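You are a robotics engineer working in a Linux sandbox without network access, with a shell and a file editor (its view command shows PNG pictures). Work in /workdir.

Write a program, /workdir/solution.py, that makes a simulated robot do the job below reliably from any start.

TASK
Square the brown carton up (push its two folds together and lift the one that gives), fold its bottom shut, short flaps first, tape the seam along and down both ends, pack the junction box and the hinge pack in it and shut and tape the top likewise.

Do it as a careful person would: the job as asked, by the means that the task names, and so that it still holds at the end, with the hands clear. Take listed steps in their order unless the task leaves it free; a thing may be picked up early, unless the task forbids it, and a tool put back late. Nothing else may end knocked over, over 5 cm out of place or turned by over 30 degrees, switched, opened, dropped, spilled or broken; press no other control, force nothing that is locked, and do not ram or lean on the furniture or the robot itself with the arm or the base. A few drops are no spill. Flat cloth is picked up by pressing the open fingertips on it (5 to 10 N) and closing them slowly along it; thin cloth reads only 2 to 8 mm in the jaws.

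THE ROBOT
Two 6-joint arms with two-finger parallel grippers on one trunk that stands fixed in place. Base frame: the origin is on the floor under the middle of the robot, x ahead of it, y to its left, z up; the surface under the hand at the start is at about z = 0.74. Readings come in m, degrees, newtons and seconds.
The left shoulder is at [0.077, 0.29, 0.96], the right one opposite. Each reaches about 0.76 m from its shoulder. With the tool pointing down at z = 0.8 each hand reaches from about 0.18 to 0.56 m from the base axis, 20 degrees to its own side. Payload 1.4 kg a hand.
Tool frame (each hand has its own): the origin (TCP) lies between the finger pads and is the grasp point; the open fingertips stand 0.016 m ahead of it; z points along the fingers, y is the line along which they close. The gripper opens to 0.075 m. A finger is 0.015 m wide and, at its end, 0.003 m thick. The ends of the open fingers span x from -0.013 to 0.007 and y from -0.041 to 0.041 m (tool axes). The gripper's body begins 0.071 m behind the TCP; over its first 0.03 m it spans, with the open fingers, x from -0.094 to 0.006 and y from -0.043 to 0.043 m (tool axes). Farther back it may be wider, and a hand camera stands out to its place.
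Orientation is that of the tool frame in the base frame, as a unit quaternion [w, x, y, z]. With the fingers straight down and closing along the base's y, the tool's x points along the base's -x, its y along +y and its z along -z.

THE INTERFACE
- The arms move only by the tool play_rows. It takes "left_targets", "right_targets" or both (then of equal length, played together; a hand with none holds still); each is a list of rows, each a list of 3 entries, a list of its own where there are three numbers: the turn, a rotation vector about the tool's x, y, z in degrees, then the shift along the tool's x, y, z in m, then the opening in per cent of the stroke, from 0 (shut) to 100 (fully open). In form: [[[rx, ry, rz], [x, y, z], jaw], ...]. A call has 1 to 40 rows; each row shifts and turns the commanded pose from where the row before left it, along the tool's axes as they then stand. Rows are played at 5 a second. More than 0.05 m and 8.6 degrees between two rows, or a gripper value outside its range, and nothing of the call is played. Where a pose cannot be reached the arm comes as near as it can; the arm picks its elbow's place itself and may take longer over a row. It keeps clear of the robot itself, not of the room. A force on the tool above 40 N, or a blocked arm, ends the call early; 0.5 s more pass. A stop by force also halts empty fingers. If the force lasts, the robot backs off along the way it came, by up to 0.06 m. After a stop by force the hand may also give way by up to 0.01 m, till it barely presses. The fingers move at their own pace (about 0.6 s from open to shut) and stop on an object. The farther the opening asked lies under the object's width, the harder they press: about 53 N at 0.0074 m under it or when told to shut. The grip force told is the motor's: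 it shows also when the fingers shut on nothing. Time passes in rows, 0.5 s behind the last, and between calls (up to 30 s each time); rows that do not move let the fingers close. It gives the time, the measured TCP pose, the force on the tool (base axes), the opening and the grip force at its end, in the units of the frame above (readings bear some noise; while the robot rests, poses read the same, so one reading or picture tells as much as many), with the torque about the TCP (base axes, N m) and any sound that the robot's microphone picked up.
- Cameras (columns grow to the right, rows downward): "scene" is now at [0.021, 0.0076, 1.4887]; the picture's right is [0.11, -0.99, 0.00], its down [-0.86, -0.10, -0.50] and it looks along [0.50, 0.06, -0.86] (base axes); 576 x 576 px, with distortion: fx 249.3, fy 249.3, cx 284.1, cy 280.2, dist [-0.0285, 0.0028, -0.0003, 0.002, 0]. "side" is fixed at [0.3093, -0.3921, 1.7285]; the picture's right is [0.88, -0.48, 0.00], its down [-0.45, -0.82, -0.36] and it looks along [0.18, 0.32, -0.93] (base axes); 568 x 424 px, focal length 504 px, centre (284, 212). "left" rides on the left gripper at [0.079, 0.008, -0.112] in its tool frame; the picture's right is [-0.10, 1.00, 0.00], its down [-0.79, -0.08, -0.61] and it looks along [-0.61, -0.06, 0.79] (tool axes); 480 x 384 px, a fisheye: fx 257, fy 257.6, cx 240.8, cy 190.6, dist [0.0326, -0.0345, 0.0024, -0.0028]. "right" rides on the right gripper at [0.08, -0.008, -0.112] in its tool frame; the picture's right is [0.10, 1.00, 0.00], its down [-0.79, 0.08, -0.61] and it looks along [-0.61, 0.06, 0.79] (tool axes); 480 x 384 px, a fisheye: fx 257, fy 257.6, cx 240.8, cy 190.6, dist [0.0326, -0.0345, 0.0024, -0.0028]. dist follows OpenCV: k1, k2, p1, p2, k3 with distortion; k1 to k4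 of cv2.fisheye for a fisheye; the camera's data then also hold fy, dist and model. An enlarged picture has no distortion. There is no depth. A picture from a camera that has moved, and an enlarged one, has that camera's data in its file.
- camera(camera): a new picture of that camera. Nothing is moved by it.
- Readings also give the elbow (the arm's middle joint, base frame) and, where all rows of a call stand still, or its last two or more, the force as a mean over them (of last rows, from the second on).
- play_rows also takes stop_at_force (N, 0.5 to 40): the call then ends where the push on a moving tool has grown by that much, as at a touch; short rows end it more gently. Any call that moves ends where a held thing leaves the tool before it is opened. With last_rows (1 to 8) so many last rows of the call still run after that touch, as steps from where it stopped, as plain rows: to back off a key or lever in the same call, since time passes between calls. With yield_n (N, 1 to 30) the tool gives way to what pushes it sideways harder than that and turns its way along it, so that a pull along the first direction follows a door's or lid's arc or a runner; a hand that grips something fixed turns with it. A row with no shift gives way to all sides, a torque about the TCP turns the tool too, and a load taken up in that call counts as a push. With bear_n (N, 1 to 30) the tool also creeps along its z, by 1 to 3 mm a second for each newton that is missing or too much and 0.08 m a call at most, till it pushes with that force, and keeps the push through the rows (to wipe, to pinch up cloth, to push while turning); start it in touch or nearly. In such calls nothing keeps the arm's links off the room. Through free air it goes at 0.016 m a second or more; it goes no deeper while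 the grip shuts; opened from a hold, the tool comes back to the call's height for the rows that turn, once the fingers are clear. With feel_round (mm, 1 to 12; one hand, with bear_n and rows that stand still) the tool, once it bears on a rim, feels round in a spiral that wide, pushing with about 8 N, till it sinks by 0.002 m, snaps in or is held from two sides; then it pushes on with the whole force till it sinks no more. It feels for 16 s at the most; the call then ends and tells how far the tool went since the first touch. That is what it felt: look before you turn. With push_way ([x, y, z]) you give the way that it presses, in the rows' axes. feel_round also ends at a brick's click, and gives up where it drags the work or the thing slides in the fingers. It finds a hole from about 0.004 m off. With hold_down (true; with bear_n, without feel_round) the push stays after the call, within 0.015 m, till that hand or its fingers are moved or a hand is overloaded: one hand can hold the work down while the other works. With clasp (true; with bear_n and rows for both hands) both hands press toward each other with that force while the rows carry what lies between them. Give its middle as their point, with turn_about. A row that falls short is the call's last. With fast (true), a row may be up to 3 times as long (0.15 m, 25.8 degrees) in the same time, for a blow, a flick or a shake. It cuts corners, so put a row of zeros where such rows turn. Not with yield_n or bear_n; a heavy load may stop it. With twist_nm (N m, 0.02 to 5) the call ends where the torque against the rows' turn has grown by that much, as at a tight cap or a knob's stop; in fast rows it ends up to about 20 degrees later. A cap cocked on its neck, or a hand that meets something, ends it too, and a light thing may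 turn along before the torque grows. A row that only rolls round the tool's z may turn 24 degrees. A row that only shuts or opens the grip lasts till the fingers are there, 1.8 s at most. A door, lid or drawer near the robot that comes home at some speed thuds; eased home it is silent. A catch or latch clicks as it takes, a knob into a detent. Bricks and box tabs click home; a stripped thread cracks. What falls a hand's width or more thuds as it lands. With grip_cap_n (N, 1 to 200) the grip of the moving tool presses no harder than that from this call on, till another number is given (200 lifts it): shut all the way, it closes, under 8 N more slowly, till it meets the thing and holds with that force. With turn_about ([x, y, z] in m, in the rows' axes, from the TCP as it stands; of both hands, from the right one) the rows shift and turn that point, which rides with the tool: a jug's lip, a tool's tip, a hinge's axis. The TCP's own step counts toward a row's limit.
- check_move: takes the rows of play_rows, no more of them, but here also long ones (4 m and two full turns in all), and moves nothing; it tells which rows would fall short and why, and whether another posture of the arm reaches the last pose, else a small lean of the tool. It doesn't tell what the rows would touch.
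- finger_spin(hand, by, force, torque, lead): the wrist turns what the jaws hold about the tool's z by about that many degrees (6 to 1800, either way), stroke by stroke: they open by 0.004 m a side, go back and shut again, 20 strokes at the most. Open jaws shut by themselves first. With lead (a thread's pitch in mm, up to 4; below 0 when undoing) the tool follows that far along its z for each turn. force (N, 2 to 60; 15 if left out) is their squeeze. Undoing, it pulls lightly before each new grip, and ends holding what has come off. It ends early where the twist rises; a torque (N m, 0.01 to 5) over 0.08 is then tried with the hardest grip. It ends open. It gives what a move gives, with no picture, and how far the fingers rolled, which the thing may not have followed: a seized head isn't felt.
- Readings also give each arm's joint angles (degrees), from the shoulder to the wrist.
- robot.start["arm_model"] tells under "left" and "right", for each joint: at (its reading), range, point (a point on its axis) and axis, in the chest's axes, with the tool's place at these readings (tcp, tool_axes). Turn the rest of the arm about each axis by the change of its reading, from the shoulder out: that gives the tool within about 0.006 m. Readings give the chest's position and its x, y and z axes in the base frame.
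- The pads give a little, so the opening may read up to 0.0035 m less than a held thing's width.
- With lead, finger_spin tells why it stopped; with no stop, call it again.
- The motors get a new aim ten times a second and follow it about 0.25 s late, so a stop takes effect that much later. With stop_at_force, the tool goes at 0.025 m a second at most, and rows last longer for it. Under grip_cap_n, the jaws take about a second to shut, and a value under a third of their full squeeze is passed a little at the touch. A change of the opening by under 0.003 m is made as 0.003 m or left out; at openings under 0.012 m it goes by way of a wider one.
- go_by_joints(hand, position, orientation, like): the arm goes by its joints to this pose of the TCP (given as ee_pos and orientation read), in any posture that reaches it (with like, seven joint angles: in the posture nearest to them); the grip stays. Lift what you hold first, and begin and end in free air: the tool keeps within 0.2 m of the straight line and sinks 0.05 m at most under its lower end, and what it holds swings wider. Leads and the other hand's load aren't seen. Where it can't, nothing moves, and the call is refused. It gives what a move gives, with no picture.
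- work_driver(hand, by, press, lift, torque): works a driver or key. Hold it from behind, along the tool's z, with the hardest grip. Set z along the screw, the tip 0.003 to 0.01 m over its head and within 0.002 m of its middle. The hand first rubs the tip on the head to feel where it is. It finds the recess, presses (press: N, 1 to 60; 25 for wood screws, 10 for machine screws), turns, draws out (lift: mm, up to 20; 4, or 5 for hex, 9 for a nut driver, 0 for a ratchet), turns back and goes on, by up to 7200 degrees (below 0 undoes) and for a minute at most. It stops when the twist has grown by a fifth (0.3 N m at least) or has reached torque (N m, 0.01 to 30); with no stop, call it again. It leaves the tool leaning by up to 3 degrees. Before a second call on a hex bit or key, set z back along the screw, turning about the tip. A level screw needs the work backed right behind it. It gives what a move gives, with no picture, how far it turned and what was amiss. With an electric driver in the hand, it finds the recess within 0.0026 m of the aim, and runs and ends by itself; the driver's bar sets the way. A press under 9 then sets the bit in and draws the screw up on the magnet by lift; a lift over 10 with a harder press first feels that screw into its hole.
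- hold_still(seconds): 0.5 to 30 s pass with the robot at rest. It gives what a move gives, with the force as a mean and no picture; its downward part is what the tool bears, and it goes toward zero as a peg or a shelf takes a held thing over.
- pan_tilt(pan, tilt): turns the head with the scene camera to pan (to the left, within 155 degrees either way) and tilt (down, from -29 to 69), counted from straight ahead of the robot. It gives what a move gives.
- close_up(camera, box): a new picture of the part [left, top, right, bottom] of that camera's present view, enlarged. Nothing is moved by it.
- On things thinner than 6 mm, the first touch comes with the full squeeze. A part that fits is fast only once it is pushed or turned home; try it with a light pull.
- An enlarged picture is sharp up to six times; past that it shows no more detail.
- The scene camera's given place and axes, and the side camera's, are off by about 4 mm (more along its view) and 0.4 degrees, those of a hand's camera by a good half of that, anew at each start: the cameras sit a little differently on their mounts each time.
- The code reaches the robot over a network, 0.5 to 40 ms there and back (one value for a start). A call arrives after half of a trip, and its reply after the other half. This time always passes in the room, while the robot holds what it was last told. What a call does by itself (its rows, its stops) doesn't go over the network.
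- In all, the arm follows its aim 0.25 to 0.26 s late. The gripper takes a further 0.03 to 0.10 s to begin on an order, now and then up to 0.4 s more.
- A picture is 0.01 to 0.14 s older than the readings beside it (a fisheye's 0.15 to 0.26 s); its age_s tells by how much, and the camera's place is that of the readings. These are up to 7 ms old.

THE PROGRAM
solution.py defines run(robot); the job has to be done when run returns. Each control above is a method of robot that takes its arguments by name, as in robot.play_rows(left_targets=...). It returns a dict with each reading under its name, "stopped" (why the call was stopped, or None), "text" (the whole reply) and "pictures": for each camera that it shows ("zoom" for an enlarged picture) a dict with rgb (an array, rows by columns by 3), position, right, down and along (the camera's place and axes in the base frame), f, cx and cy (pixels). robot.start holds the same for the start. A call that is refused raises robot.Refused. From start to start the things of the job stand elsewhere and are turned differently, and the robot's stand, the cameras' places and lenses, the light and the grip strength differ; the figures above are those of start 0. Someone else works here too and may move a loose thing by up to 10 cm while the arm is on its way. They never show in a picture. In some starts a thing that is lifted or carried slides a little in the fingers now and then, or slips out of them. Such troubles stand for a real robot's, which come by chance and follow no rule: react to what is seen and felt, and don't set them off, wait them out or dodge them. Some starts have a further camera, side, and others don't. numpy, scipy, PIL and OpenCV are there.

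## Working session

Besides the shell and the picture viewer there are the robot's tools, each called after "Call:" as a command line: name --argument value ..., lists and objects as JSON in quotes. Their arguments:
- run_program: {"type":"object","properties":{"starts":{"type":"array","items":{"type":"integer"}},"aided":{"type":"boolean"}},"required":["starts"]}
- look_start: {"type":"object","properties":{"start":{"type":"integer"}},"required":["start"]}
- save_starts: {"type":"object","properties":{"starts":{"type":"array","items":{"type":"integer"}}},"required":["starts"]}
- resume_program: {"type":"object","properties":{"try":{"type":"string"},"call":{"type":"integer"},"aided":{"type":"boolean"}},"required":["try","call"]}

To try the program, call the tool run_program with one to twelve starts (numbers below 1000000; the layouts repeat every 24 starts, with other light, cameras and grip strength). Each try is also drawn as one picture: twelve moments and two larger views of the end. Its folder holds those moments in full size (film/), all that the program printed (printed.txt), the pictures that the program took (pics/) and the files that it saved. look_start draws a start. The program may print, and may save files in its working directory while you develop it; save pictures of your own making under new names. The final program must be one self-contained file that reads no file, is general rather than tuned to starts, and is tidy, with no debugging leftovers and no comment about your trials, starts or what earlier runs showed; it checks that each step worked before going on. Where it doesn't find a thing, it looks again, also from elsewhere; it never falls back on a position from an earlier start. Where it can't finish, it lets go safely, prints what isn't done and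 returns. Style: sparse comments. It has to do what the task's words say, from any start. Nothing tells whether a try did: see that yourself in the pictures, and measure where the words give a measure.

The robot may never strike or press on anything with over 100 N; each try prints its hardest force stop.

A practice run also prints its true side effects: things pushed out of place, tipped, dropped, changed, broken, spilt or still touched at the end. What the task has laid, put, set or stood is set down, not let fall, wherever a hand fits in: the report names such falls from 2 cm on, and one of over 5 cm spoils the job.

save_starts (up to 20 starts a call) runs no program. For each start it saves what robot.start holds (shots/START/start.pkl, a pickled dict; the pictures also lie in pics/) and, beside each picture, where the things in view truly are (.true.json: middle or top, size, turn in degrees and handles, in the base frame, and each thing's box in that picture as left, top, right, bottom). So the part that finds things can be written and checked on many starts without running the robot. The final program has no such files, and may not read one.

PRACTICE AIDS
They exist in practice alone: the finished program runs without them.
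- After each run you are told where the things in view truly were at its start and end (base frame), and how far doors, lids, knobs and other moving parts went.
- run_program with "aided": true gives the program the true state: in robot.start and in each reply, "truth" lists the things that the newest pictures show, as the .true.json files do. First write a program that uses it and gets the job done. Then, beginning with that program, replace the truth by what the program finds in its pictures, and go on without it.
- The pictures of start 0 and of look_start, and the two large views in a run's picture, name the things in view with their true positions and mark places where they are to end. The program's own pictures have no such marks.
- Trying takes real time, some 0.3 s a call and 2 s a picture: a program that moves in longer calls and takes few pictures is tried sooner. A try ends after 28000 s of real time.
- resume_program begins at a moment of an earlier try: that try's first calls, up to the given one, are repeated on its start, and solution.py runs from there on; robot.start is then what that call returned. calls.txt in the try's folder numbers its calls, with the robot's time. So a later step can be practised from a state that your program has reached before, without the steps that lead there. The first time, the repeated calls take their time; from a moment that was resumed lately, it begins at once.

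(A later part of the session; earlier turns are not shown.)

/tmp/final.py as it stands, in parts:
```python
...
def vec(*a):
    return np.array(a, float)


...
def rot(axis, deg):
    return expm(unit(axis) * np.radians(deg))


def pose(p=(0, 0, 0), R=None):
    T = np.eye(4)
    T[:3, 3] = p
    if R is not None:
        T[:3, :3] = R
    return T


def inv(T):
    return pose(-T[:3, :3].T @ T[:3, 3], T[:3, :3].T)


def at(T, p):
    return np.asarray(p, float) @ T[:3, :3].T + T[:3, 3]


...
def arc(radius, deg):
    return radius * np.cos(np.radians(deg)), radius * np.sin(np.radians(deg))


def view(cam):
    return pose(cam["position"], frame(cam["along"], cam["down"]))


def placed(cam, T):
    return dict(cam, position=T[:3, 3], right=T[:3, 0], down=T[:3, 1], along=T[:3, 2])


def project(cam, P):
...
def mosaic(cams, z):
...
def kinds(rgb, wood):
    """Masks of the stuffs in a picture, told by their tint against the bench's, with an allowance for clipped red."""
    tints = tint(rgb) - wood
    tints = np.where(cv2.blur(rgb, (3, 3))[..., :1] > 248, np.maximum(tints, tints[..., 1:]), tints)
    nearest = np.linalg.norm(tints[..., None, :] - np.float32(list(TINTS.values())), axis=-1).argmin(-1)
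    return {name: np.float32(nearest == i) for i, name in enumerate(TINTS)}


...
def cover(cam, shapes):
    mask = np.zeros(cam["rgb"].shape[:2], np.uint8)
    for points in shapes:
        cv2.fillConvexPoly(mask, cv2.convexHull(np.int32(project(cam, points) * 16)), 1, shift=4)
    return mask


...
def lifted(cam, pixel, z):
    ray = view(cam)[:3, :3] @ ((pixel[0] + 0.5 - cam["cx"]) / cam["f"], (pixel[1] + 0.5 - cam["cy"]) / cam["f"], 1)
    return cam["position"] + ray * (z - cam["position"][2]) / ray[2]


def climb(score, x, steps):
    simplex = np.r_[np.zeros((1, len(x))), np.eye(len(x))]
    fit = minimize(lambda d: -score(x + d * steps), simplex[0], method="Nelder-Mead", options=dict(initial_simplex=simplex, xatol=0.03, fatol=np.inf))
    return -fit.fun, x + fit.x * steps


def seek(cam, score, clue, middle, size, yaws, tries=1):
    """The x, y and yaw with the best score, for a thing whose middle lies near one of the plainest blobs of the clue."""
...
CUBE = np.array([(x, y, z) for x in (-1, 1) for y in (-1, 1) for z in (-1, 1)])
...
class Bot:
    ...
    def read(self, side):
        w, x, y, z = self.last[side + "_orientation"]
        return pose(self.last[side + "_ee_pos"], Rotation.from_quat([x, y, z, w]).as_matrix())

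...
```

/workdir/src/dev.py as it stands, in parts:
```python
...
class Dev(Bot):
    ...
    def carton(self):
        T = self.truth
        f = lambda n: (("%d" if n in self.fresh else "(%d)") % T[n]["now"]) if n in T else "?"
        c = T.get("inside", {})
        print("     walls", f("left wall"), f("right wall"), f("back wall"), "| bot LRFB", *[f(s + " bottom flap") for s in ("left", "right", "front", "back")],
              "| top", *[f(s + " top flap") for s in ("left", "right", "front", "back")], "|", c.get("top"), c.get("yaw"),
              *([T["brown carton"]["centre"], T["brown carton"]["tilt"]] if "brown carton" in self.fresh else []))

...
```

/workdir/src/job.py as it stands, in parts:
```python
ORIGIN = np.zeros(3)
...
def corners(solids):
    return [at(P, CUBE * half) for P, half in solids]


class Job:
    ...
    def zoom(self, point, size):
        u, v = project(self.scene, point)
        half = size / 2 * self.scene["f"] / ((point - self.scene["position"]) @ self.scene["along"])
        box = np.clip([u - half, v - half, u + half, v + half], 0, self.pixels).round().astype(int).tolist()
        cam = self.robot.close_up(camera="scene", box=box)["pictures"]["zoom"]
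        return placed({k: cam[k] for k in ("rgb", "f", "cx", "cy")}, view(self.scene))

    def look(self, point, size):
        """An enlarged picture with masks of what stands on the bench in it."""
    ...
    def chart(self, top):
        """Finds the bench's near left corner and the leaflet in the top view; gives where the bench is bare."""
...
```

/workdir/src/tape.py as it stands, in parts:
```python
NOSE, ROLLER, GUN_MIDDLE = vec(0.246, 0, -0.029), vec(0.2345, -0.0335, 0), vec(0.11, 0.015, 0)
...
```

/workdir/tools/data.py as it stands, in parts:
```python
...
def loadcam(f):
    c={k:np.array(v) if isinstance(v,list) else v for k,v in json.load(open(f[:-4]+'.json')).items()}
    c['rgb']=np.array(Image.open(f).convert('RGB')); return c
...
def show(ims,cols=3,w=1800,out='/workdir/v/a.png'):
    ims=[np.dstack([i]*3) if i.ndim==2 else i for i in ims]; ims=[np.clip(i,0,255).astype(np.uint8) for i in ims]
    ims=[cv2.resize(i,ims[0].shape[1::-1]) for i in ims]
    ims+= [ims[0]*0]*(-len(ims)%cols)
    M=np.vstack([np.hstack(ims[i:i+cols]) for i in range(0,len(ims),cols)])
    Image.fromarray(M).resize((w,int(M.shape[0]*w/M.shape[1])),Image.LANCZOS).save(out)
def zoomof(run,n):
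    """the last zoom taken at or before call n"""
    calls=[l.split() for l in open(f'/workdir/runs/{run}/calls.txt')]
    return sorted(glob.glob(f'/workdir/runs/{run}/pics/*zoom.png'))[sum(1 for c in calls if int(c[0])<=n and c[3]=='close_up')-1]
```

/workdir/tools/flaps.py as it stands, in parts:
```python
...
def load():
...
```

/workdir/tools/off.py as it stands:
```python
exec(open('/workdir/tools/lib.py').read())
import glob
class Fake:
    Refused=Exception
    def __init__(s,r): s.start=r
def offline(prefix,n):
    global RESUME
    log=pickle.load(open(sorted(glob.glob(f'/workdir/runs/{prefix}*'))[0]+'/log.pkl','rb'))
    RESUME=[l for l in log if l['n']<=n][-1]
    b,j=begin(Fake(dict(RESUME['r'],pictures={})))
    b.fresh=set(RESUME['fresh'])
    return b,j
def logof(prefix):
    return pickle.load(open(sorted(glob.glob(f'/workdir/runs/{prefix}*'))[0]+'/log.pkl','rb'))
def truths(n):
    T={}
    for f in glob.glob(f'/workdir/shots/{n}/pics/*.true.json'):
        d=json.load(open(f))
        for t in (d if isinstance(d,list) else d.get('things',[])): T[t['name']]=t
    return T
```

```bash
cd /workdir; grep -H "^restore\|> restore" runs/1[12]*/out.txt | cut -c1-110 | head -70; grep -n "def guntruth" -A14 src/dev.py; grep -n "def gun" -A10 src/dev.py | tail -30; sed -n 1,60p src/dev.py
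```

```text
runs/116_start8/out.txt:<tape gun 0.76> restore [ 0.4761 -0.1714] 5.0 -1.0
runs/116_start8/out.txt:restore [ 0.4621 -0.433 ] 43.0 -1.0
runs/116_start8/out.txt:restore [ 0.5133 -0.3438] 27.0 1.0
runs/117_start16/out.txt:restore [ 0.4449 -0.6509] 3.0 1.0
runs/117_start16/out.txt:<tape gun 0.67> restore [ 0.3797 -0.6662] 33.0 1.0
runs/117_start16/out.txt:<tape gun 0.66> restore [ 0.376  -0.6589] 30.0 1.0
runs/117_start16/out.txt:restore [ 0.4488 -0.642 ] 1.0 1.0
runs/117_start16/out.txt:restore [ 0.4268 -0.5752] 25.0 1.0
runs/117_start16/out.txt:restore [ 0.4362 -0.6416] 2.0 1.0
runs/117_start16/out.txt:restore [ 0.4363 -0.4583] 55.0 1.0
runs/117_start16/out.txt:restore [ 0.4343 -0.6439] 1.0 1.0
runs/119_start7/out.txt:restore [ 0.3409 -0.356 ] -7.0 1.0
runs/119_start7/out.txt:restore [ 0.3763 -0.6668] -17.0 1.0
runs/121_start55/out.txt:restore [ 0.3995 -0.7797] 5.0 1.0
runs/121_start55/out.txt:restore [ 0.418  -0.6662] -18.0 1.0
runs/123_start74/out.txt:restore [ 0.3559 -0.5781] 13.0 1.0
runs/123_start74/out.txt:restore [ 0.3332 -0.5382] 11.0 1.0
runs/123_start77/out.txt:restore [ 0.371 -0.59 ] 2.0 1.0
runs/123_start77/out.txt:restore [ 0.3471 -0.551 ] -1.0 1.0
runs/123_start83/out.txt:restore [ 0.341  -0.7152] 41.0 1.0
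runs/123_start83/out.txt:restore [ 0.2798 -0.5819] -25.0 1.0
runs/123_start90/out.txt:restore [ 0.386 -0.575] 17.0 1.0
runs/123_start90/out.txt:restore [ 0.3717 -0.5837] 1.0 1.0
runs/126_start105/out.txt:restore [ 0.3096 -0.3964] 24.0 -1.0
runs/126_start105/out.txt:restore [ 0.4    -0.4702] 41.0 -1.0
runs/126_start105/out.txt:restore [ 0.4565 -0.5062] 9.0 1.0
runs/126_start107/out.txt:restore [ 0.4491 -0.3597] 70.0 1.0
runs/126_start107/out.txt:restore [ 0.285  -0.5857] -24.0 1.0
runs/126_start97/out.txt:restore [ 0.5601 -0.3674] 12.0 1.0
runs/126_start98/out.txt:restore [ 0.3705 -0.5205] -5.0 1.0
runs/126_start98/out.txt:restore [ 0.3369 -0.5417] 13.0 1.0
runs/126_start99/out.txt:restore [ 0.3139 -0.405 ] 23.0 1.0
runs/126_start99/out.txt:restore [ 0.4686 -0.497 ] -12.0 1.0
runs/127_start118/out.txt:restore [ 0.333  -0.5209] -1.0 1.0
runs/127_start118/out.txt:restore [ 0.3259 -0.4872] 1.0 1.0
runs/127_start118/out.txt:restore [ 0.3469 -0.5479] 3.0 1.0
runs/127_start118/out.txt:restore [ 0.3239 -0.4885] 0.0 1.0
runs/127_start119/out.txt:restore [ 0.5831 -0.2412] 34.0 -1.0
runs/127_start119/out.txt:restore [ 0.5793 -0.2376] 34.0 1.0
runs/127_start119/out.txt:restore [ 0.5776 -0.2336] 33.0 1.0
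runs/127_start119/out.txt:restore [ 0.5799 -0.2319] 31.0 1.0
runs/127_start119/out.txt:restore [ 0.5803 -0.233 ] 28.0 1.0
runs/127_start119/out.txt:restore [ 0.5882 -0.2383] 26.0 -1.0
runs/127_start119/out.txt:restore [ 0.5879 -0.2383] 26.0 -1.0
runs/127_start119/out.txt:restore [ 0.5879 -0.2381] 26.0 -1.0
runs/127_start119/out.txt:restore [ 0.5877 -0.238 ] 26.0 -1.0
runs/127_start119/out.txt:restore [ 0.5879 -0.2381] 26.0 -1.0
runs/127_start119/out.txt:restore [ 0.5886 -0.2385] 27.0 -1.0
runs/127_start119/out.txt:restore [ 0.5878 -0.2382] 26.0 -1.0
runs/127_start119/out.txt:restore [ 0.5873 -0.2382] 26.0 -1.0
runs/127_start119/out.txt:restore [ 0.5827 -0.2382] 24.0 1.0
runs/127_start119/out.txt:restore [ 0.5861 -0.2439] 22.0 1.0
runs/127_start119/out.txt:restore [ 0.5861 -0.2434] 21.0 1.0
runs/127_start119/out.txt:restore [ 0.5881 -0.2457] 21.0 1.0
runs/127_start119/out.txt:restore [ 0.5867 -0.245 ] 20.0 1.0
runs/127_start119/out.txt:<tape gun 0.67> restore [ 0.5553 -0.243 ] 25.0 1.0
runs/127_start119/out.txt:<tape gun 0.65> restore [ 0.5625 -0.2518] 23.0 -1.0
runs/127_start119/out.txt:<tape gun 0.65> restore [ 0.5643 -0.2503] 22.0 -1.0
runs/127_start119/out.txt:<tape gun 0.65> restore [ 0.564  -0.2507] 24.0 -1.0
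runs/127_start119/out.txt:<tape gun 0.65> restore [ 0.562  -0.2504] 23.0 -1.0
runs/127_start119/out.txt:<tape gun 0.65> restore [ 0.562  -0.2504] 23.0 -1.0
runs/127_start119/out.txt:<tape gun 0.65> restore [ 0.562  -0.2504] 23.0 -1.0
runs/127_start119/out.txt:<tape gun 0.65> restore [ 0.5619 -0.2503] 23.0 -1.0
runs/127_start119/out.txt:<tape gun 0.65> restore [ 0.5619 -0.2503] 23.0 -1.0
runs/127_start119/out.txt:<tape gun 0.65> restore [ 0.5619 -0.2503] 23.0 -1.0
runs/127_start119/out.txt:<tape gun 0.65> restore [ 0.5619 -0.2503] 23.0 -1.0
runs/127_start119/out.txt:<tape gun 0.65> restore [ 0.562  -0.2504] 23.0 -1.0
runs/128_start119/out.txt:restore [ 0.4706 -0.1972] -90.0 3.984842810711242e-17
runs/128_start119/out.txt:<tape gun 0.57> restore [ 0.5111 -0.1672] -48.0 3.984842810711243e-17
runs/128_start119/out.txt:<tape gun 0.57> restore [ 0.4069 -0.1779] -48.0 3.984842810711243e-17
113:def guntruth(b):
114-    g = b.truth["red tape gun"]; h = vec(*g["handles"][0]); d = vec(*g["centre"]) - h
115-    R0 = b.read("right")[:3, :3] @ (b.job.H[:3, :3] if b.job.H is not None else np.array([[0, 0, -1], [0, 1, 0], [1, 0, 0.0]]))
116-    def err(w):
117-        R = expm(w) @ R0
118-        return np.r_[(R @ vec(0.0933, 0.0173, 0) - d) * 10, R[2, 2] - np.cos(np.radians(g["tilt"])), w * 0.02]
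119-    return pose(h, expm(least_squares(err, np.zeros(3)).x) @ R0)
120-
121-
122-WALLS = ("front", "right", "back", "left")
123-
124-
125-def cartontruth(b):
126-    T = b.truth
127-    th = [T[n]["now"] if n != "back wall" else 180 - T[n]["now"] for n in ("left wall", "right wall", "back wall") if n in b.fresh] or [getattr(b, "th", 2 if "left wall" not in T else T["left wall"]["now"])]
108:def gunframe(b):
109-    g = b.truth["red tape gun"]
110-    return pose(g["handles"][0], rot(Z, g["yaw"]))
111-
112-
113:def guntruth(b):
114-    g = b.truth["red tape gun"]; h = vec(*g["handles"][0]); d = vec(*g["centre"]) - h
115-    R0 = b.read("right")[:3, :3] @ (b.job.H[:3, :3] if b.job.H is not None else np.array([[0, 0, -1], [0, 1, 0], [1, 0, 0.0]]))
116-    def err(w):
117-        R = expm(w) @ R0
118-        return np.r_[(R @ vec(0.0933, 0.0173, 0) - d) * 10, R[2, 2] - np.cos(np.radians(g["tilt"])), w * 0.02]
119-    return pose(h, expm(least_squares(err, np.zeros(3)).x) @ R0)
120-
121-
122-WALLS = ("front", "right", "back", "left")
123-


import copy, pickle, time, os, json
np.set_printoptions(precision=4, suppress=True, linewidth=200)


class Counter:
    def __init__(self, robot, n):
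        self._r, self.n, self.start, self.Refused = robot, n, robot.start, robot.Refused

    def __getattr__(self, name):
        f = getattr(self._r, name)
        def call(**k):
            self.n += 1
            if self.n > globals().get("CAP", 1300): raise RuntimeError("cap")
            return f(**k)
        return call


class Dev(Bot):
    job = None

    def __init__(self, robot):
        st = globals().get("RESUME")
        Bot.__init__(self, Counter(robot, st["n"] if st else 0))
        self.log, self.truth, self.cams = [], {}, {}
        if st:
            self.cmd = {s: np.array(v) for s, v in st["cmd"].items()}
            self.sent = {s: np.array(v) for s, v in st["sent"].items()}
            self.drag = {s: np.array(v) for s, v in st["drag"].items()}
            self.jaw = st["jaw"]
            self.truth = st["truth"]
            self.errors, self.load = {s: np.r_[v, np.zeros(12)][:18] for s, v in st["offset"].items()}, st["load"]
        self.note(robot.start); SLIP.update({s: a[:6] for s, a in self.errors.items()})

    def note(self, r):
        self.fresh = set()
        for t in r.get("truth", []) or []:
            n = t["name"].replace("brown carton ", "")
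            self.truth[n] = t
            self.fresh.add(n)

    def after(self):
        self.note(self.last)
        self.log.append(dict(n=self.robot.n, offset=dict(self.errors), load=dict(self.load), job=copy.deepcopy({k: v for k, v in vars(self.job).items() if k not in ("bot", "robot", "top", "latest")}) if self.job else None, cmd={s: T.tolist() for s, T in self.cmd.items()}, sent={s: T.tolist() for s, T in self.sent.items()}, drag={s: T.tolist() for s, T in self.drag.items()}, jaw=dict(self.jaw), truth=dict(self.truth), fresh=list(self.fresh),
                             r={k: v for k, v in self.last.items() if k not in ("pictures", "truth")}))
        pickle.dump(self.log, open("log.pkl", "wb"))
        extra = [l for l in self.last["text"].split("\n") if not re.match(r"(left|right)[_ ](ee_pos|orientation|force|mean force|torque|opening|finger_force|joint|elbow)|chest|head|clock|stopped in|stops so far", l)]
        if extra:
            print(*[e.replace("heard: ", "*") for e in extra], end=" ")

    def show(self, tag, *sides):
        print(f"[{self.robot.n}] {tag}", end="")
        for s in sides:
            M, C = self.hand(s), self.cmd[s]
            print(f" {s[0].upper()}: p", M[:3, 3].round(3), "dp", ((M[:3, 3] - C[:3, 3]) * 1000).round(0).astype(int),
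                  "F", self.force(s).round(0).astype(int), "op", round(self.opening(s) * 1000, 1), end="")
        print()

    def carton(self):
```

```bash
cd /workdir; cp -r src src_bak_130; cat > tools/gunset.py <<'E'
exec(open('/workdir/tools/data.py').read())
cases=[]
runs=[f.split('/')[-2] for f in glob.glob('/workdir/runs/1[12]*/out.txt') if 'restore' in open(f).read()]+['126_start100','127_start110','127_start113','126_start103','127_start116']
for run in sorted(runs):
    try: log=logof(run)
    except Exception as e: print(run,e); continue
    last=None; seen=[]
    for l in log:
        J=l['job']
        if not J or 'G' not in J or 'red tape gun' not in l['truth']: continue
        if last is not None and np.abs(J['G']-last).max()>1e-9 and np.abs(J['G']-J.get('gun_place',0)).max()>1e-9:
            g=l['truth']['red tape gun']; key=np.r_[g['handles'][0],g['centre']]
            if not any(abs(key-k).max()<0.02 for k in seen):
                seen.append(key)
                try: f=zoomof(run,l['n'])
                except Exception as e: continue
                cases.append(dict(run=run,n=l['n'],f=f,g=g,G=J['G'],fresh='red tape gun' in l['fresh']))
        last=J['G']
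pickle.dump(cases,open('/workdir/v/gunset.pkl','wb'))
for c in cases: print(c['run'],c['n'],c['f'][-12:],c['g']['tilt'],c['fresh'],((c['G'][:3,3]-c['g']['handles'][0])*1000).round())
E
python3 tools/gunset.py
```

```text
119_start7 240 280_zoom.png 0 True [16. -3. -6.]
119_start7 343 388_zoom.png 0 True [14. -1. -6.]
121_start55 257 296_zoom.png 0 True [11. -2.  2.]
121_start55 686 742_zoom.png 0 True [12. -2.  2.]
123_start74 184 218_zoom.png 0 True [ 8. -4. -6.]
123_start74 469 520_zoom.png 0 True [ 9. -4. -6.]
123_start77 177 210_zoom.png 0 True [13. -5. -6.]
123_start77 542 595_zoom.png 0 True [13. -5. -6.]
123_start83 184 219_zoom.png 0 True [ 8. -3. -5.]
123_start83 248 287_zoom.png 0 True [ 6.  2. -5.]
123_start90 178 212_zoom.png 0 True [14. -1. -1.]
123_start90 321 364_zoom.png 0 True [14.  0. -1.]
126_start100 163 193_zoom.png 0 True [10.  2. -4.]
126_start103 217 255_zoom.png 0 True [17. -1. -5.]
126_start105 178 211_zoom.png 0 True [11.  1. -0.]
126_start105 279 319_zoom.png 174 True [7. 6. 5.]
126_start105 290 331_zoom.png 175 False [7. 4. 1.]
126_start107 197 232_zoom.png 0 True [ 8. -3. -6.]
126_start107 299 340_zoom.png 0 True [ 7.  4. -6.]
126_start97 179 213_zoom.png 0 True [-3.  1.  2.]
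126_start97 198 234_zoom.png 0 False [-3.  2.  2.]
126_start97 284 326_zoom.png 0 True [-3.  1.  2.]
126_start98 184 218_zoom.png 0 True [11. -6. -9.]
126_start98 470 521_zoom.png 0 True [11. -7. -9.]
126_start99 199 234_zoom.png 0 True [-2.  4.  1.]
126_start99 308 350_zoom.png 0 True [-1.  6.  1.]
127_start110 178 212_zoom.png 0 True [ 5. -1. -7.]
127_start113 436 486_zoom.png 0 True [3. 3. 2.]
127_start113 520 573_zoom.png 0 True [2. 3. 2.]
127_start116 190 225_zoom.png 0 True [ 5. -2.  1.]
127_start118 163 195_zoom.png 0 True [ 6. -2. -6.]
127_start118 266 306_zoom.png 0 True [ 6. -2. -6.]
127_start118 608 663_zoom.png 0 True [ 6. -2. -6.]
127_start119 189 223_zoom.png 0 True [ 6.  4. -4.]
127_start119 295 336_zoom.png 90 True [ 108.  -41. -150.]
127_start119 485 536_zoom.png 90 True [  93.  -43. -144.]
127_start119 512 564_zoom.png 90 True [  67.  -73. -126.]
127_start119 522 575_zoom.png 90 True [  93.  -41. -144.]
```

```bash
cd /workdir; ls runs/128_start119/pics/*zoom.png runs/129*/pics/*zoom.png | tr '\n' ' '; python3 - <<'E'
exec(open('tools/data.py').read())
fs=['126_start105/pics/319_zoom.png','126_start105/pics/331_zoom.png','127_start119/pics/336_zoom.png',sorted(glob.glob('runs/128_start119/pics/*zoom.png'))[-2][5:],'130_start122/pics/695_zoom.png','126_start99/pics/350_zoom.png']
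print([loadcam('runs/'+f)['rgb'].shape for f in fs])
show([loadcam('runs/'+f)['rgb'] for f in fs],3,1700)
E
```

```text
runs/128_start119/pics/329_zoom.png runs/128_start119/pics/331_zoom.png runs/128_start119/pics/334_zoom.png runs/128_start119/pics/335_zoom.png runs/128_start119/pics/336_zoom.png runs/128_start119/pics/337_zoom.png runs/128_start119/pics/352_zoom.png runs/128_start119/pics/354_zoom.png runs/128_start119/pics/355_zoom.png runs/128_start119/pics/356_zoom.png runs/128_start119/pics/366_zoom.png runs/128_start119/pics/369_zoom.png runs/128_start119/pics/370_zoom.png runs/128_start119/pics/371_zoom.png runs/128_start119/pics/372_zoom.png runs/128_start119/pics/382_zoom.png runs/128_start119/pics/384_zoom.png runs/128_start119/pics/385_zoom.png runs/128_start119/pics/386_zoom.png runs/128_start119/pics/397_zoom.png runs/128_start119/pics/399_zoom.png runs/128_start119/pics/400_zoom.png runs/128_start119/pics/401_zoom.png runs/128_start119/pics/412_zoom.png runs/128_start119/pics/414_zoom.png runs/128_start119/pics/415_zoom.png runs/128_start119/pics/416_zoom.png runs/128_start119/pics/425_zoom.png runs/129_start114/pics/173_zoom.png runs/129_start114/pics/185_zoom.png runs/129_start114/pics/186_zoom.png runs/129_start114/pics/187_zoom.png runs/129_start114/pics/204_zoom.png runs/129_start114/pics/215_zoom.png runs/129_start114/pics/225_zoom.png runs/129_start114/pics/236_zoom.png runs/129_start114/pics/244_zoom.png runs/129_start114/pics/245_zoom.png [(576, 576, 3), (576, 576, 3), (576, 576, 3), (576, 576, 3), (576, 576, 3), (576, 576, 3)]
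```

View /workdir/v/a.png

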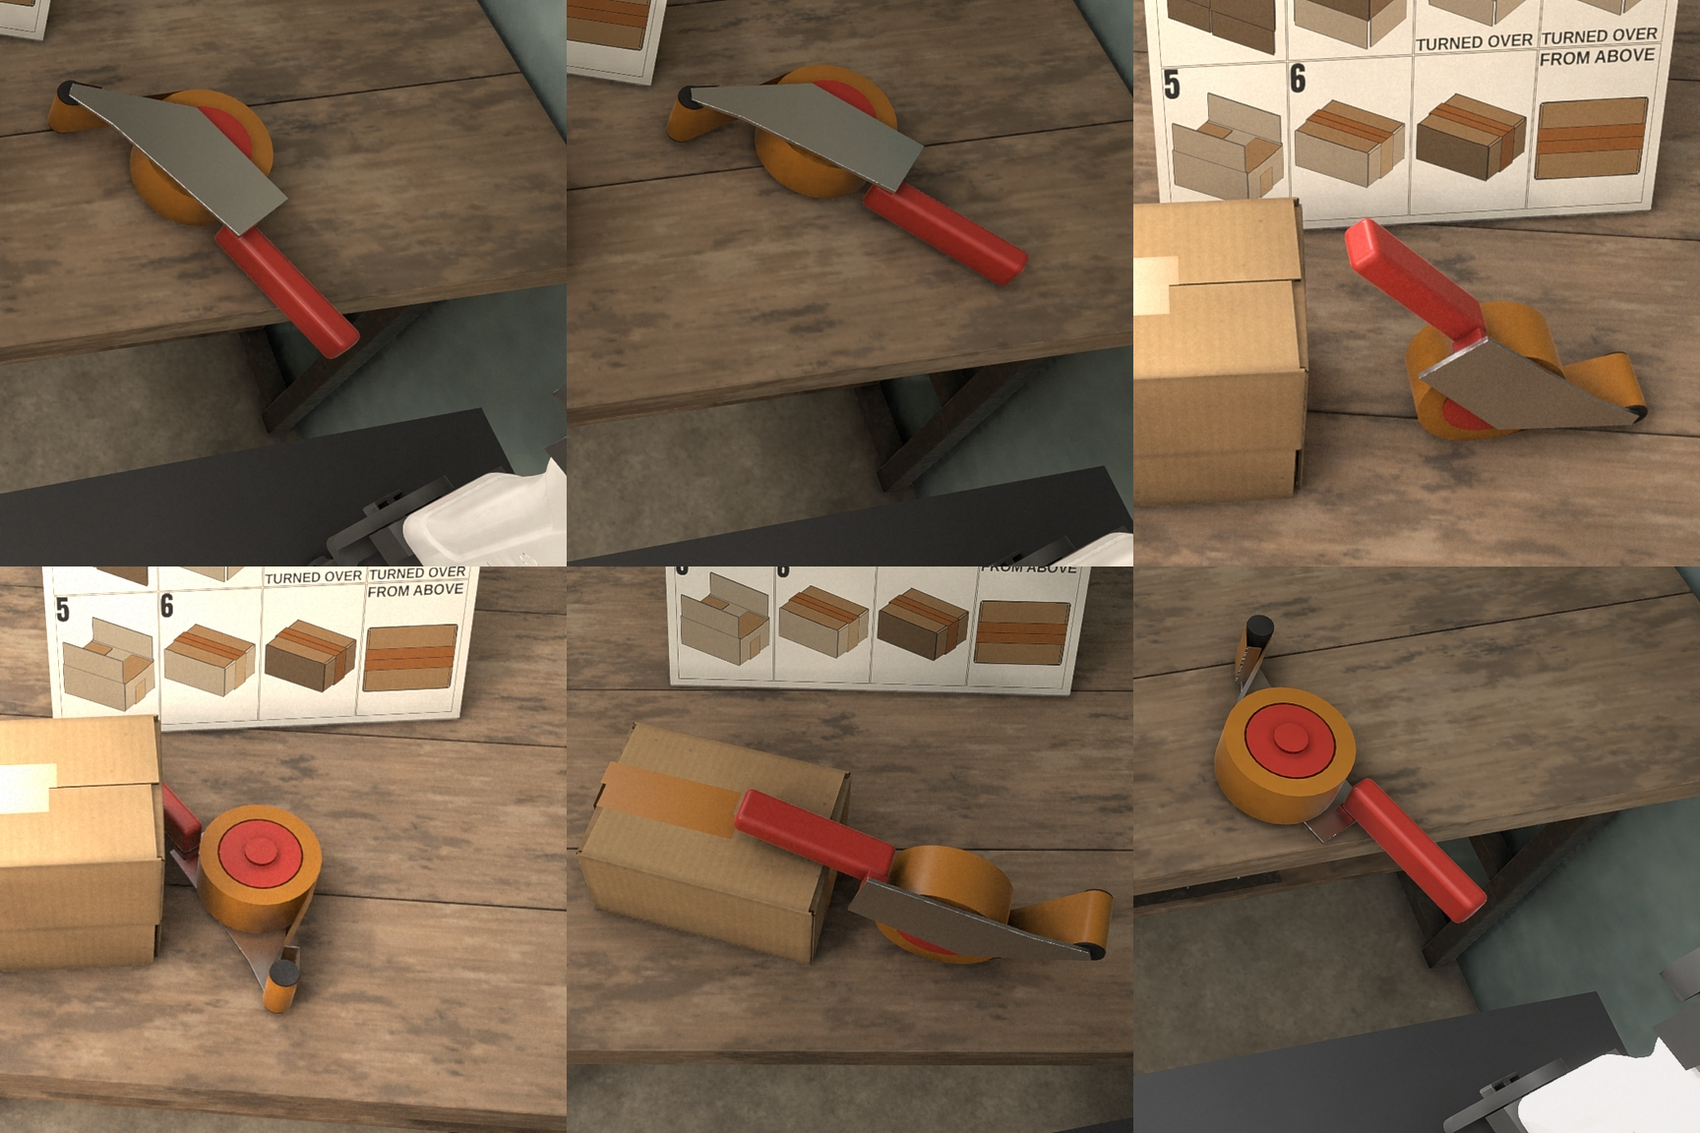

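```bash
cd /workdir; cat > tools/guns.py <<'E'
exec(open('/workdir/tools/data.py').read())
class Eye:
    Refused=Exception
    def close_up(s,**k): return dict(pictures=dict(zoom=loadcam(s.f)))
def looked(run,n,f):
    if run=='130_start122':
        b,j=offline('127_start119',295)
        sc=loadcam(sorted(glob.glob(f'/workdir/runs/{run}/pics/*scene.png'))[-1]); j.scene=sc; j.z=0.749
        cams=[sc]+[placed({k:c[k] for k in ('rgb','f','cx','cy')},view(sc)) for c in map(loadcam,sorted(glob.glob(f'/workdir/runs/{run}/pics/*zoom.png'))[:3])]
        j.chart(mosaic(cams,j.z)); j.carton=(pose((0.475,-0.039,j.carton[0][2,3]),j.carton[0][:3,:3]),*j.carton[1:])
    else: b,j=offline(run,n)
    j.robot=Eye(); j.robot.f=f
    j.zoom=lambda p,s: Job.zoom(j,p,s)
    return j,Job.look(j,vec(0.5,0,0.74),0.4)
cases=pickle.load(open('/workdir/v/gunset.pkl','rb'))
E
python3 - <<'E'
exec(open('/workdir/tools/guns.py').read())
for n,px in ((279,[(70,88),(70,96),(128,138),(240,235),(287,198),(190,104)]),(290,[(690-567,94),(691-567,102),(765-567,128),(896-567,191),(923-567,147),(815-567,83)])):
    c=[c for c in cases if c['run']=='126_start105' and c['n']==n][0]
    j,cam=looked(c['run'],c['n'],c['f']); G=c['G']
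    print((np.array([at(inv(G),lifted(cam,np.array(p)*576/566.7,G[2,3]+0.03)) for p in px])*1000).round())
log=logof('128_start119')
for l in log:
    if 'red tape gun' in l['fresh']: g=l['truth']['red tape gun']; print(l['n'],g['handles'],g['centre'],g['tilt'],end=' | ') if l['n'] in range(298,400,6) else 0
show([loadcam(f)['rgb'] for f in sorted(glob.glob('runs/128_start119/pics/*zoom.png'))[4:22]],6,1700)
E
```

```text
[[236. -37. -30.]
 [230. -43. -30.]
 [168. -30. -30.]
 [ 48. -16. -30.]
 [ 52.  40. -30.]
 [166.  39. -30.]]
[[234. -36. -30.]
 [229. -43. -30.]
 [164. -27. -30.]
 [ 48. -15. -30.]
 [ 51.  39. -30.]
 [156.  43. -30.]]
298 [[0.474, -0.202, 0.94]] [0.471, -0.25, 0.858] 92 | 304 [[0.623, -0.215, 0.781]] [0.552, -0.277, 0.799] 90 | 316 [[0.589, -0.132, 0.778]] [0.511, -0.187, 0.778] 0 | 328 [[0.589, -0.132, 0.778]] [0.511, -0.187, 0.778] 0 | 334 [[0.589, -0.132, 0.778]] [0.511, -0.187, 0.778] 0 | 346 [[0.589, -0.132, 0.778]] [0.511, -0.187, 0.778] 0 | 358 [[0.589, -0.132, 0.778]] [0.511, -0.187, 0.778] 0 | 370 [[0.589, -0.132, 0.778]] [0.511, -0.187, 0.778] 0 | 376 [[0.589, -0.132, 0.778]] [0.511, -0.187, 0.778] 0 | 
```

View /workdir/v/a.png

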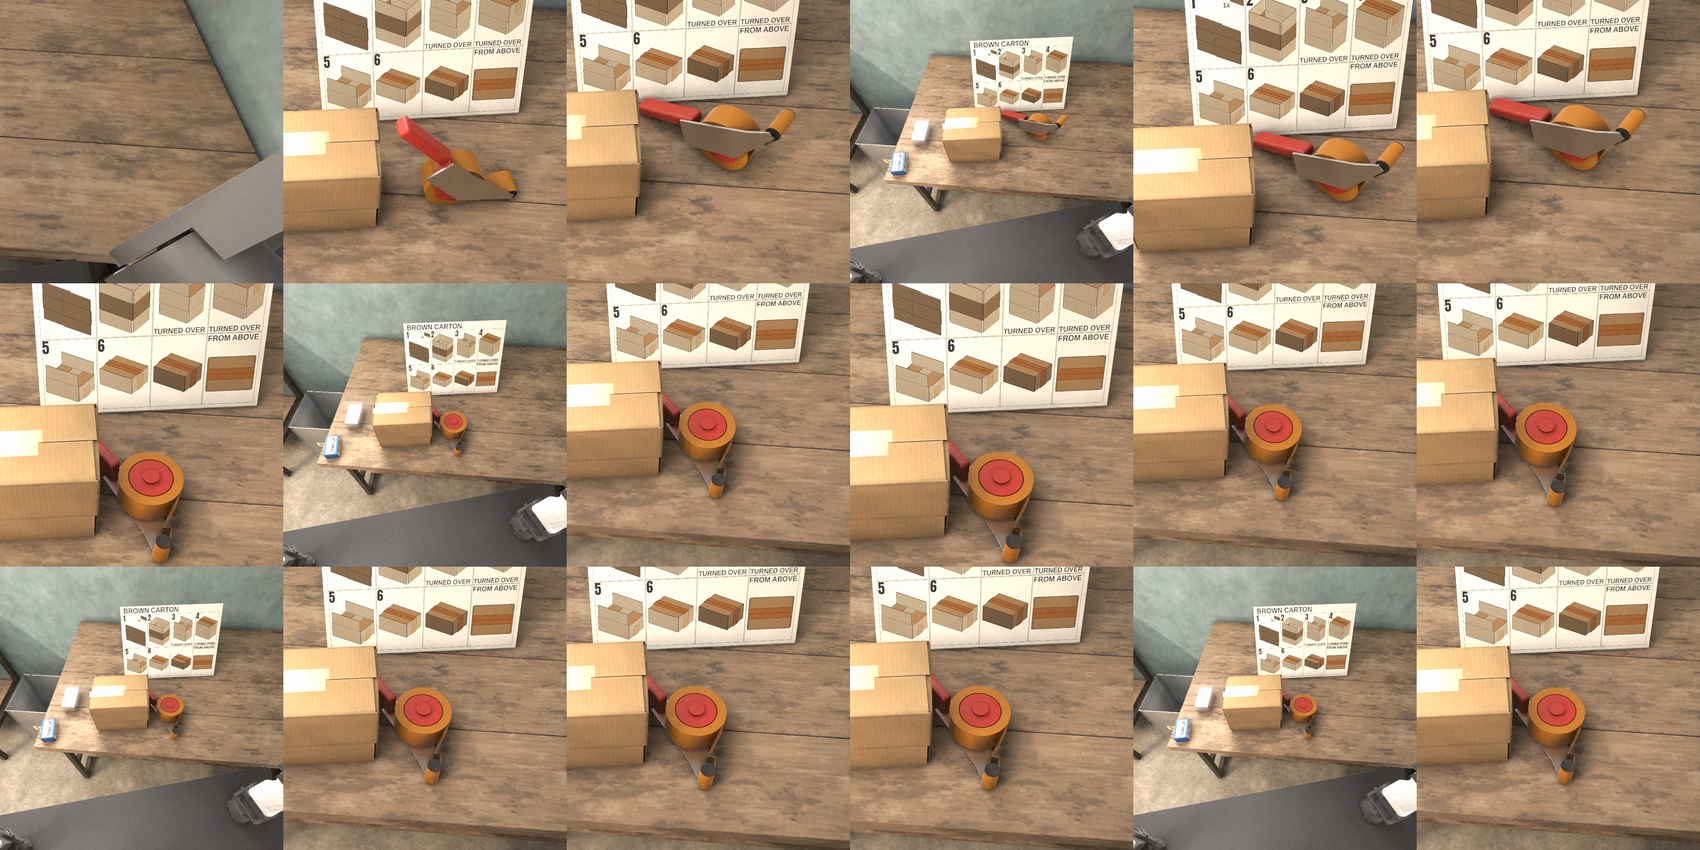

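```bash
cd /workdir; cat > tools/gunfit.py <<'E'
exec(open('/workdir/tools/guns.py').read())
def drum(radius, x, y, *heights):
    return np.array([(x + u, y + v, z) for u, v in zip(*arc(radius, np.arange(0, 360, 15))) for z in heights])
HANDLE = np.r_[CUBE * (0.0625, 0.012, 0.01), CUBE * (0.0625, 0.007, 0.015)] + X * 0.002
PLATE = np.array([(x, y, -0.029) for x, y in ((0.05, -0.015), (0.05, 0.04), (0.16, 0.04), (0.235, -0.04))])
GUN_SHAPES = ((HANDLE, "red"), (PLATE, "steel"), (drum(0.055, 0.126, 0.027, -0.024, 0.024), "tape"), (drum(0.012, 0.2345, -0.0335, -0.024, 0.024), "tape"),
              (drum(0.036, 0.126, 0.027, 0.025), "red"), (drum(0.036, 0.126, 0.027, -0.025), "red"))
GUN_SKIN = np.vstack([s for s,_ in GUN_SHAPES]+[drum(0.013,0.126,0.027,0.03)])
def resting(x, z):
    R = rot(Z, x[2]) @ rot(Y, x[3]) @ rot(X, x[4])
    return pose((x[0], x[1], z - (GUN_SKIN @ R[2]).min()), R)
LAB=dict(red=1,tape=2,steel=3)
WORTH=np.array([[0,0,0,0,0],[-0.3,1,-1,-1,-0.3],[-0.1,-0.5,0.5,-0.5,-0.1],[0,-0.5,-0.5,0,0]])
def drawn(cam,G):
    eye=at(inv(G),cam['position']); im=np.zeros(cam['rgb'].shape[:2],np.uint8)
    for shape,kind in sorted(GUN_SHAPES,key=lambda s:(round(s[0][:,2].mean(),3)*eye[2],-np.linalg.norm(s[0].mean(0)-eye))):
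        cv2.fillConvexPoly(im,cv2.convexHull(np.int32(project(cam,at(G,shape))*16)),LAB[kind],shift=4)
    return im
def fit(j,cam):
    stuff=np.uint8(cam['red']+2*cam['tape']+3*cam['wood']+4*cam['card'])
    def score(x):
        im=drawn(cam,resting(x,j.z))
        return (cv2.calcHist([im,stuff],[0,1],im,[4,5],[0,4,0,5])*WORTH).sum()
    def share(x):
        im=drawn(cam,resting(x,j.z)); return score(x)/((im==1).sum()+0.5*(im==2).sum())
    out=[]
    for tilt in ((0,0),(-5,180),(49,-90),(14,-90),(-21,-90),(-6,90)):
        v,x=seek(cam,lambda x:score([*x,*tilt]),cam['red'],at(resting([0,0,0,*tilt],j.z+0.016),(0.07 if tilt[1]==0 else 0.015,0.012,0)),0.2,range(-180,180,15))
        x=np.r_[x,tilt]; w,y=climb(score,x,vec(0.01,0.01,4,12,15))
        out.append((v,x,w,y,share(x),share(y)))
    return out
L=logof('128_start119')
tr=lambda n:[l for l in L if l['n']<=n][-1]['truth']['red tape gun']
extra=[dict(run='128_start119',n=n,f=f'/workdir/runs/128_start119/pics/{p}_zoom.png',g=tr(n),G=np.eye(4)) for n,p in ((298,337),(305,352),(305,354),(305,355),(318,366),(318,369),(318,370))]
extra+=[dict(run='130_start122',n=0,f=f'/workdir/runs/130_start122/pics/{p}_zoom.png',g=dict(handles=[[0.43,-0.10,0.85]],centre=[0.388,-0.182,0.821],tilt=90),G=np.eye(4)) for p in (671,672,674,695)]
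if __name__=='__main__':
    ims=[]
    for c in extra+cases:
        j,cam=looked(c['run'],c['n'],c['f']); t=time.time(); o=fit(j,cam)
        a=max(o[:2],key=lambda r:r[0]); b=max(o,key=lambda r:r[2]); A,B=resting(a[1],j.z),resting(b[3],j.z)
        print(c['run'],c['n'],'tilt',c['g']['tilt'],f'flat {a[4]:.2f} r{a[1][4]:.0f} free {b[5]:.2f} gain {b[2]/a[0]:.2f}',b[3][3:].round(),'vs old',(at(A-c['G'],[ORIGIN,NOSE])[:,:2]*1000).round().ravel() if c['G'][0,3] else '','vs true',((B[:3,3]-c['g']['handles'][0])*1000).round(),((at(B,(0.0933,0.0173,0))-c['g']['centre'])*1000).round(),f'{time.time()-t:.1f}s')
        im=cam['rgb'].copy(); d=drawn(cam,B); im[cv2.morphologyEx(d,cv2.MORPH_GRADIENT,np.ones((2,2)))>0]=(0,255,255); ims.append(im)
    show(ims[:11]+ims[-1:],4,1700)
E
python3 tools/gunfit.py
```

```text
128_start119 298 tilt 92 flat 0.43 r180 free 0.77 gain 2.28 [ 49. -89.] vs old  vs true [ -3.   6. -27.] [  0.   6. -27.] 1.8s
128_start119 305 tilt 90 flat 0.07 r180 free 0.20 gain 2.28 [ 36. -32.] vs old  vs true [-101.   29.  114.] [14. 34. 33.] 1.6s
128_start119 305 tilt 90 flat 0.06 r180 free 0.06 gain 1.00 [ -5. 180.] vs old  vs true [ 12.  -9. -16.] [ 79. -41. -26.] 1.4s
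128_start119 305 tilt 90 flat 0.08 r180 free 0.22 gain 2.45 [ 39. -22.] vs old  vs true [-112.   26.  128.] [ 9. 38. 46.] 1.6s
128_start119 318 tilt 0 flat 0.58 r0 free 0.58 gain 1.00 [0. 0.] vs old  vs true [-4.  4. -3.] [-4.  4. -4.] 1.5s
128_start119 318 tilt 0 flat 0.48 r0 free 0.48 gain 1.00 [ 0. -1.] vs old  vs true [-6.  6. -3.] [-4.  4. -4.] 1.3s
128_start119 318 tilt 0 flat 0.57 r0 free 0.57 gain 1.00 [0. 0.] vs old  vs true [-5.  4. -4.] [-4.  4. -4.] 1.5s
130_start122 0 tilt 90 flat 0.34 r180 free 0.80 gain 3.50 [ 16. -90.] vs old  vs true [-14.  -4.  16.] [-7.  1.  2.] 1.4s
130_start122 0 tilt 90 flat 0.33 r180 free 0.85 gain 3.73 [ 16. -89.] vs old  vs true [-13.  -5.  14.] [-8.  0.  1.] 1.5s
130_start122 0 tilt 90 flat 0.34 r180 free 0.85 gain 3.71 [ 16. -90.] vs old  vs true [-14.  -5.  15.] [-8.  1.  1.] 1.6s
130_start122 0 tilt 90 flat 0.38 r180 free 0.84 gain 3.47 [ 18. -89.] vs old  vs true [-16.  -4.  20.] [-8.  2.  3.] 1.6sTraceback (most recent call last):
  File "/workdir/tools/gunfit.py", line 39, in <module>
    j,cam=looked(c['run'],c['n'],c['f']); t=time.time(); o=fit(j,cam)
          ~~~~~~^^^^^^^^^^^^^^^^^^^^^^^^
  File "<string>", line 14, in looked
  File "<string>", line 707, in look
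  File "<string>", line 707, in <genexpr>
AttributeError: 'Aided' object has no attribute 'outline'
```

View /workdir/v/a.png

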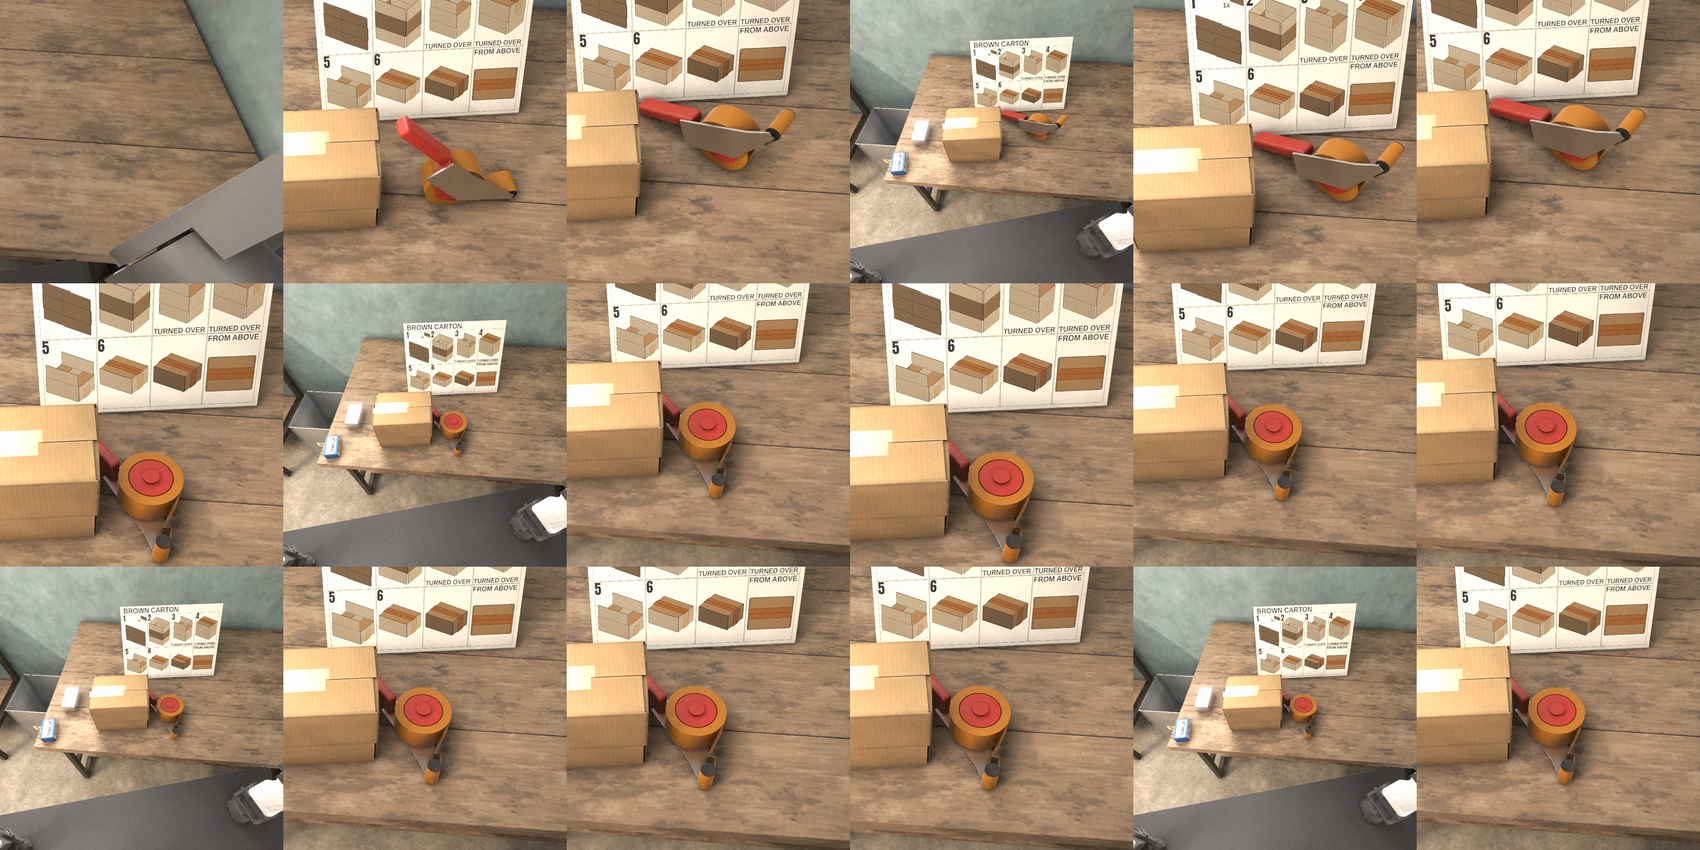

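```bash
cd /workdir; python3 - <<'E'
__name__='x'
exec(open('/workdir/tools/gunfit.py').read())
ims=[]
col=np.array([(90,90,90),(255,0,0),(255,200,0),(0,80,0),(200,160,120)],np.uint8)
for c in extra[:4]+extra[-2:]:
    j,cam=looked(c['run'],c['n'],c['f']); k=kinds(cam['rgb'],j.wood)
    for K in (cam,k): ims.append(col[np.uint8(K['red']+2*K['tape']+3*K['wood']+4*K['card'])])
show(ims,6,1700)
# red on the leaflet over many lights
for d in sorted(glob.glob('runs/12[67]_*')):
    run=d.split('/')[1]; log=logof(run); n=[l['n'] for l in log if l['job'] and 'gun_place' in l['job']][0]
    f=sorted(glob.glob(d+'/pics/*zoom.png'))[2]
    try: j,cam=looked(run,n,f)
    except Exception as e: print(e); continue
    m=cover(cam,corners([j.leaflet])); k=kinds(cam['rgb'],j.wood); print(run[-3:],int((k['red']*m).sum()),int((k['tape']*m).sum()),end=' | ')
E
```

```text
100 0 2341 | 101 0 2341 | 102 0 1089 | 103 0 1093 | 104 0 1825 | 105 0 2559 | 106 0 2351 | 107 0 2649 | t96 0 2358 | t97 0 1512 | t98 0 2502 | t99 0 2460 | 108 0 2599 | 109 0 2217 | 110 0 2388 | 111 0 842 | 112 0 1469 | 113 0 2285 | 114 0 2818 | 115 0 2485 | 116 0 2332 | 117 0 2500 | 118 0 2490 | 119 0 2497 | 
```

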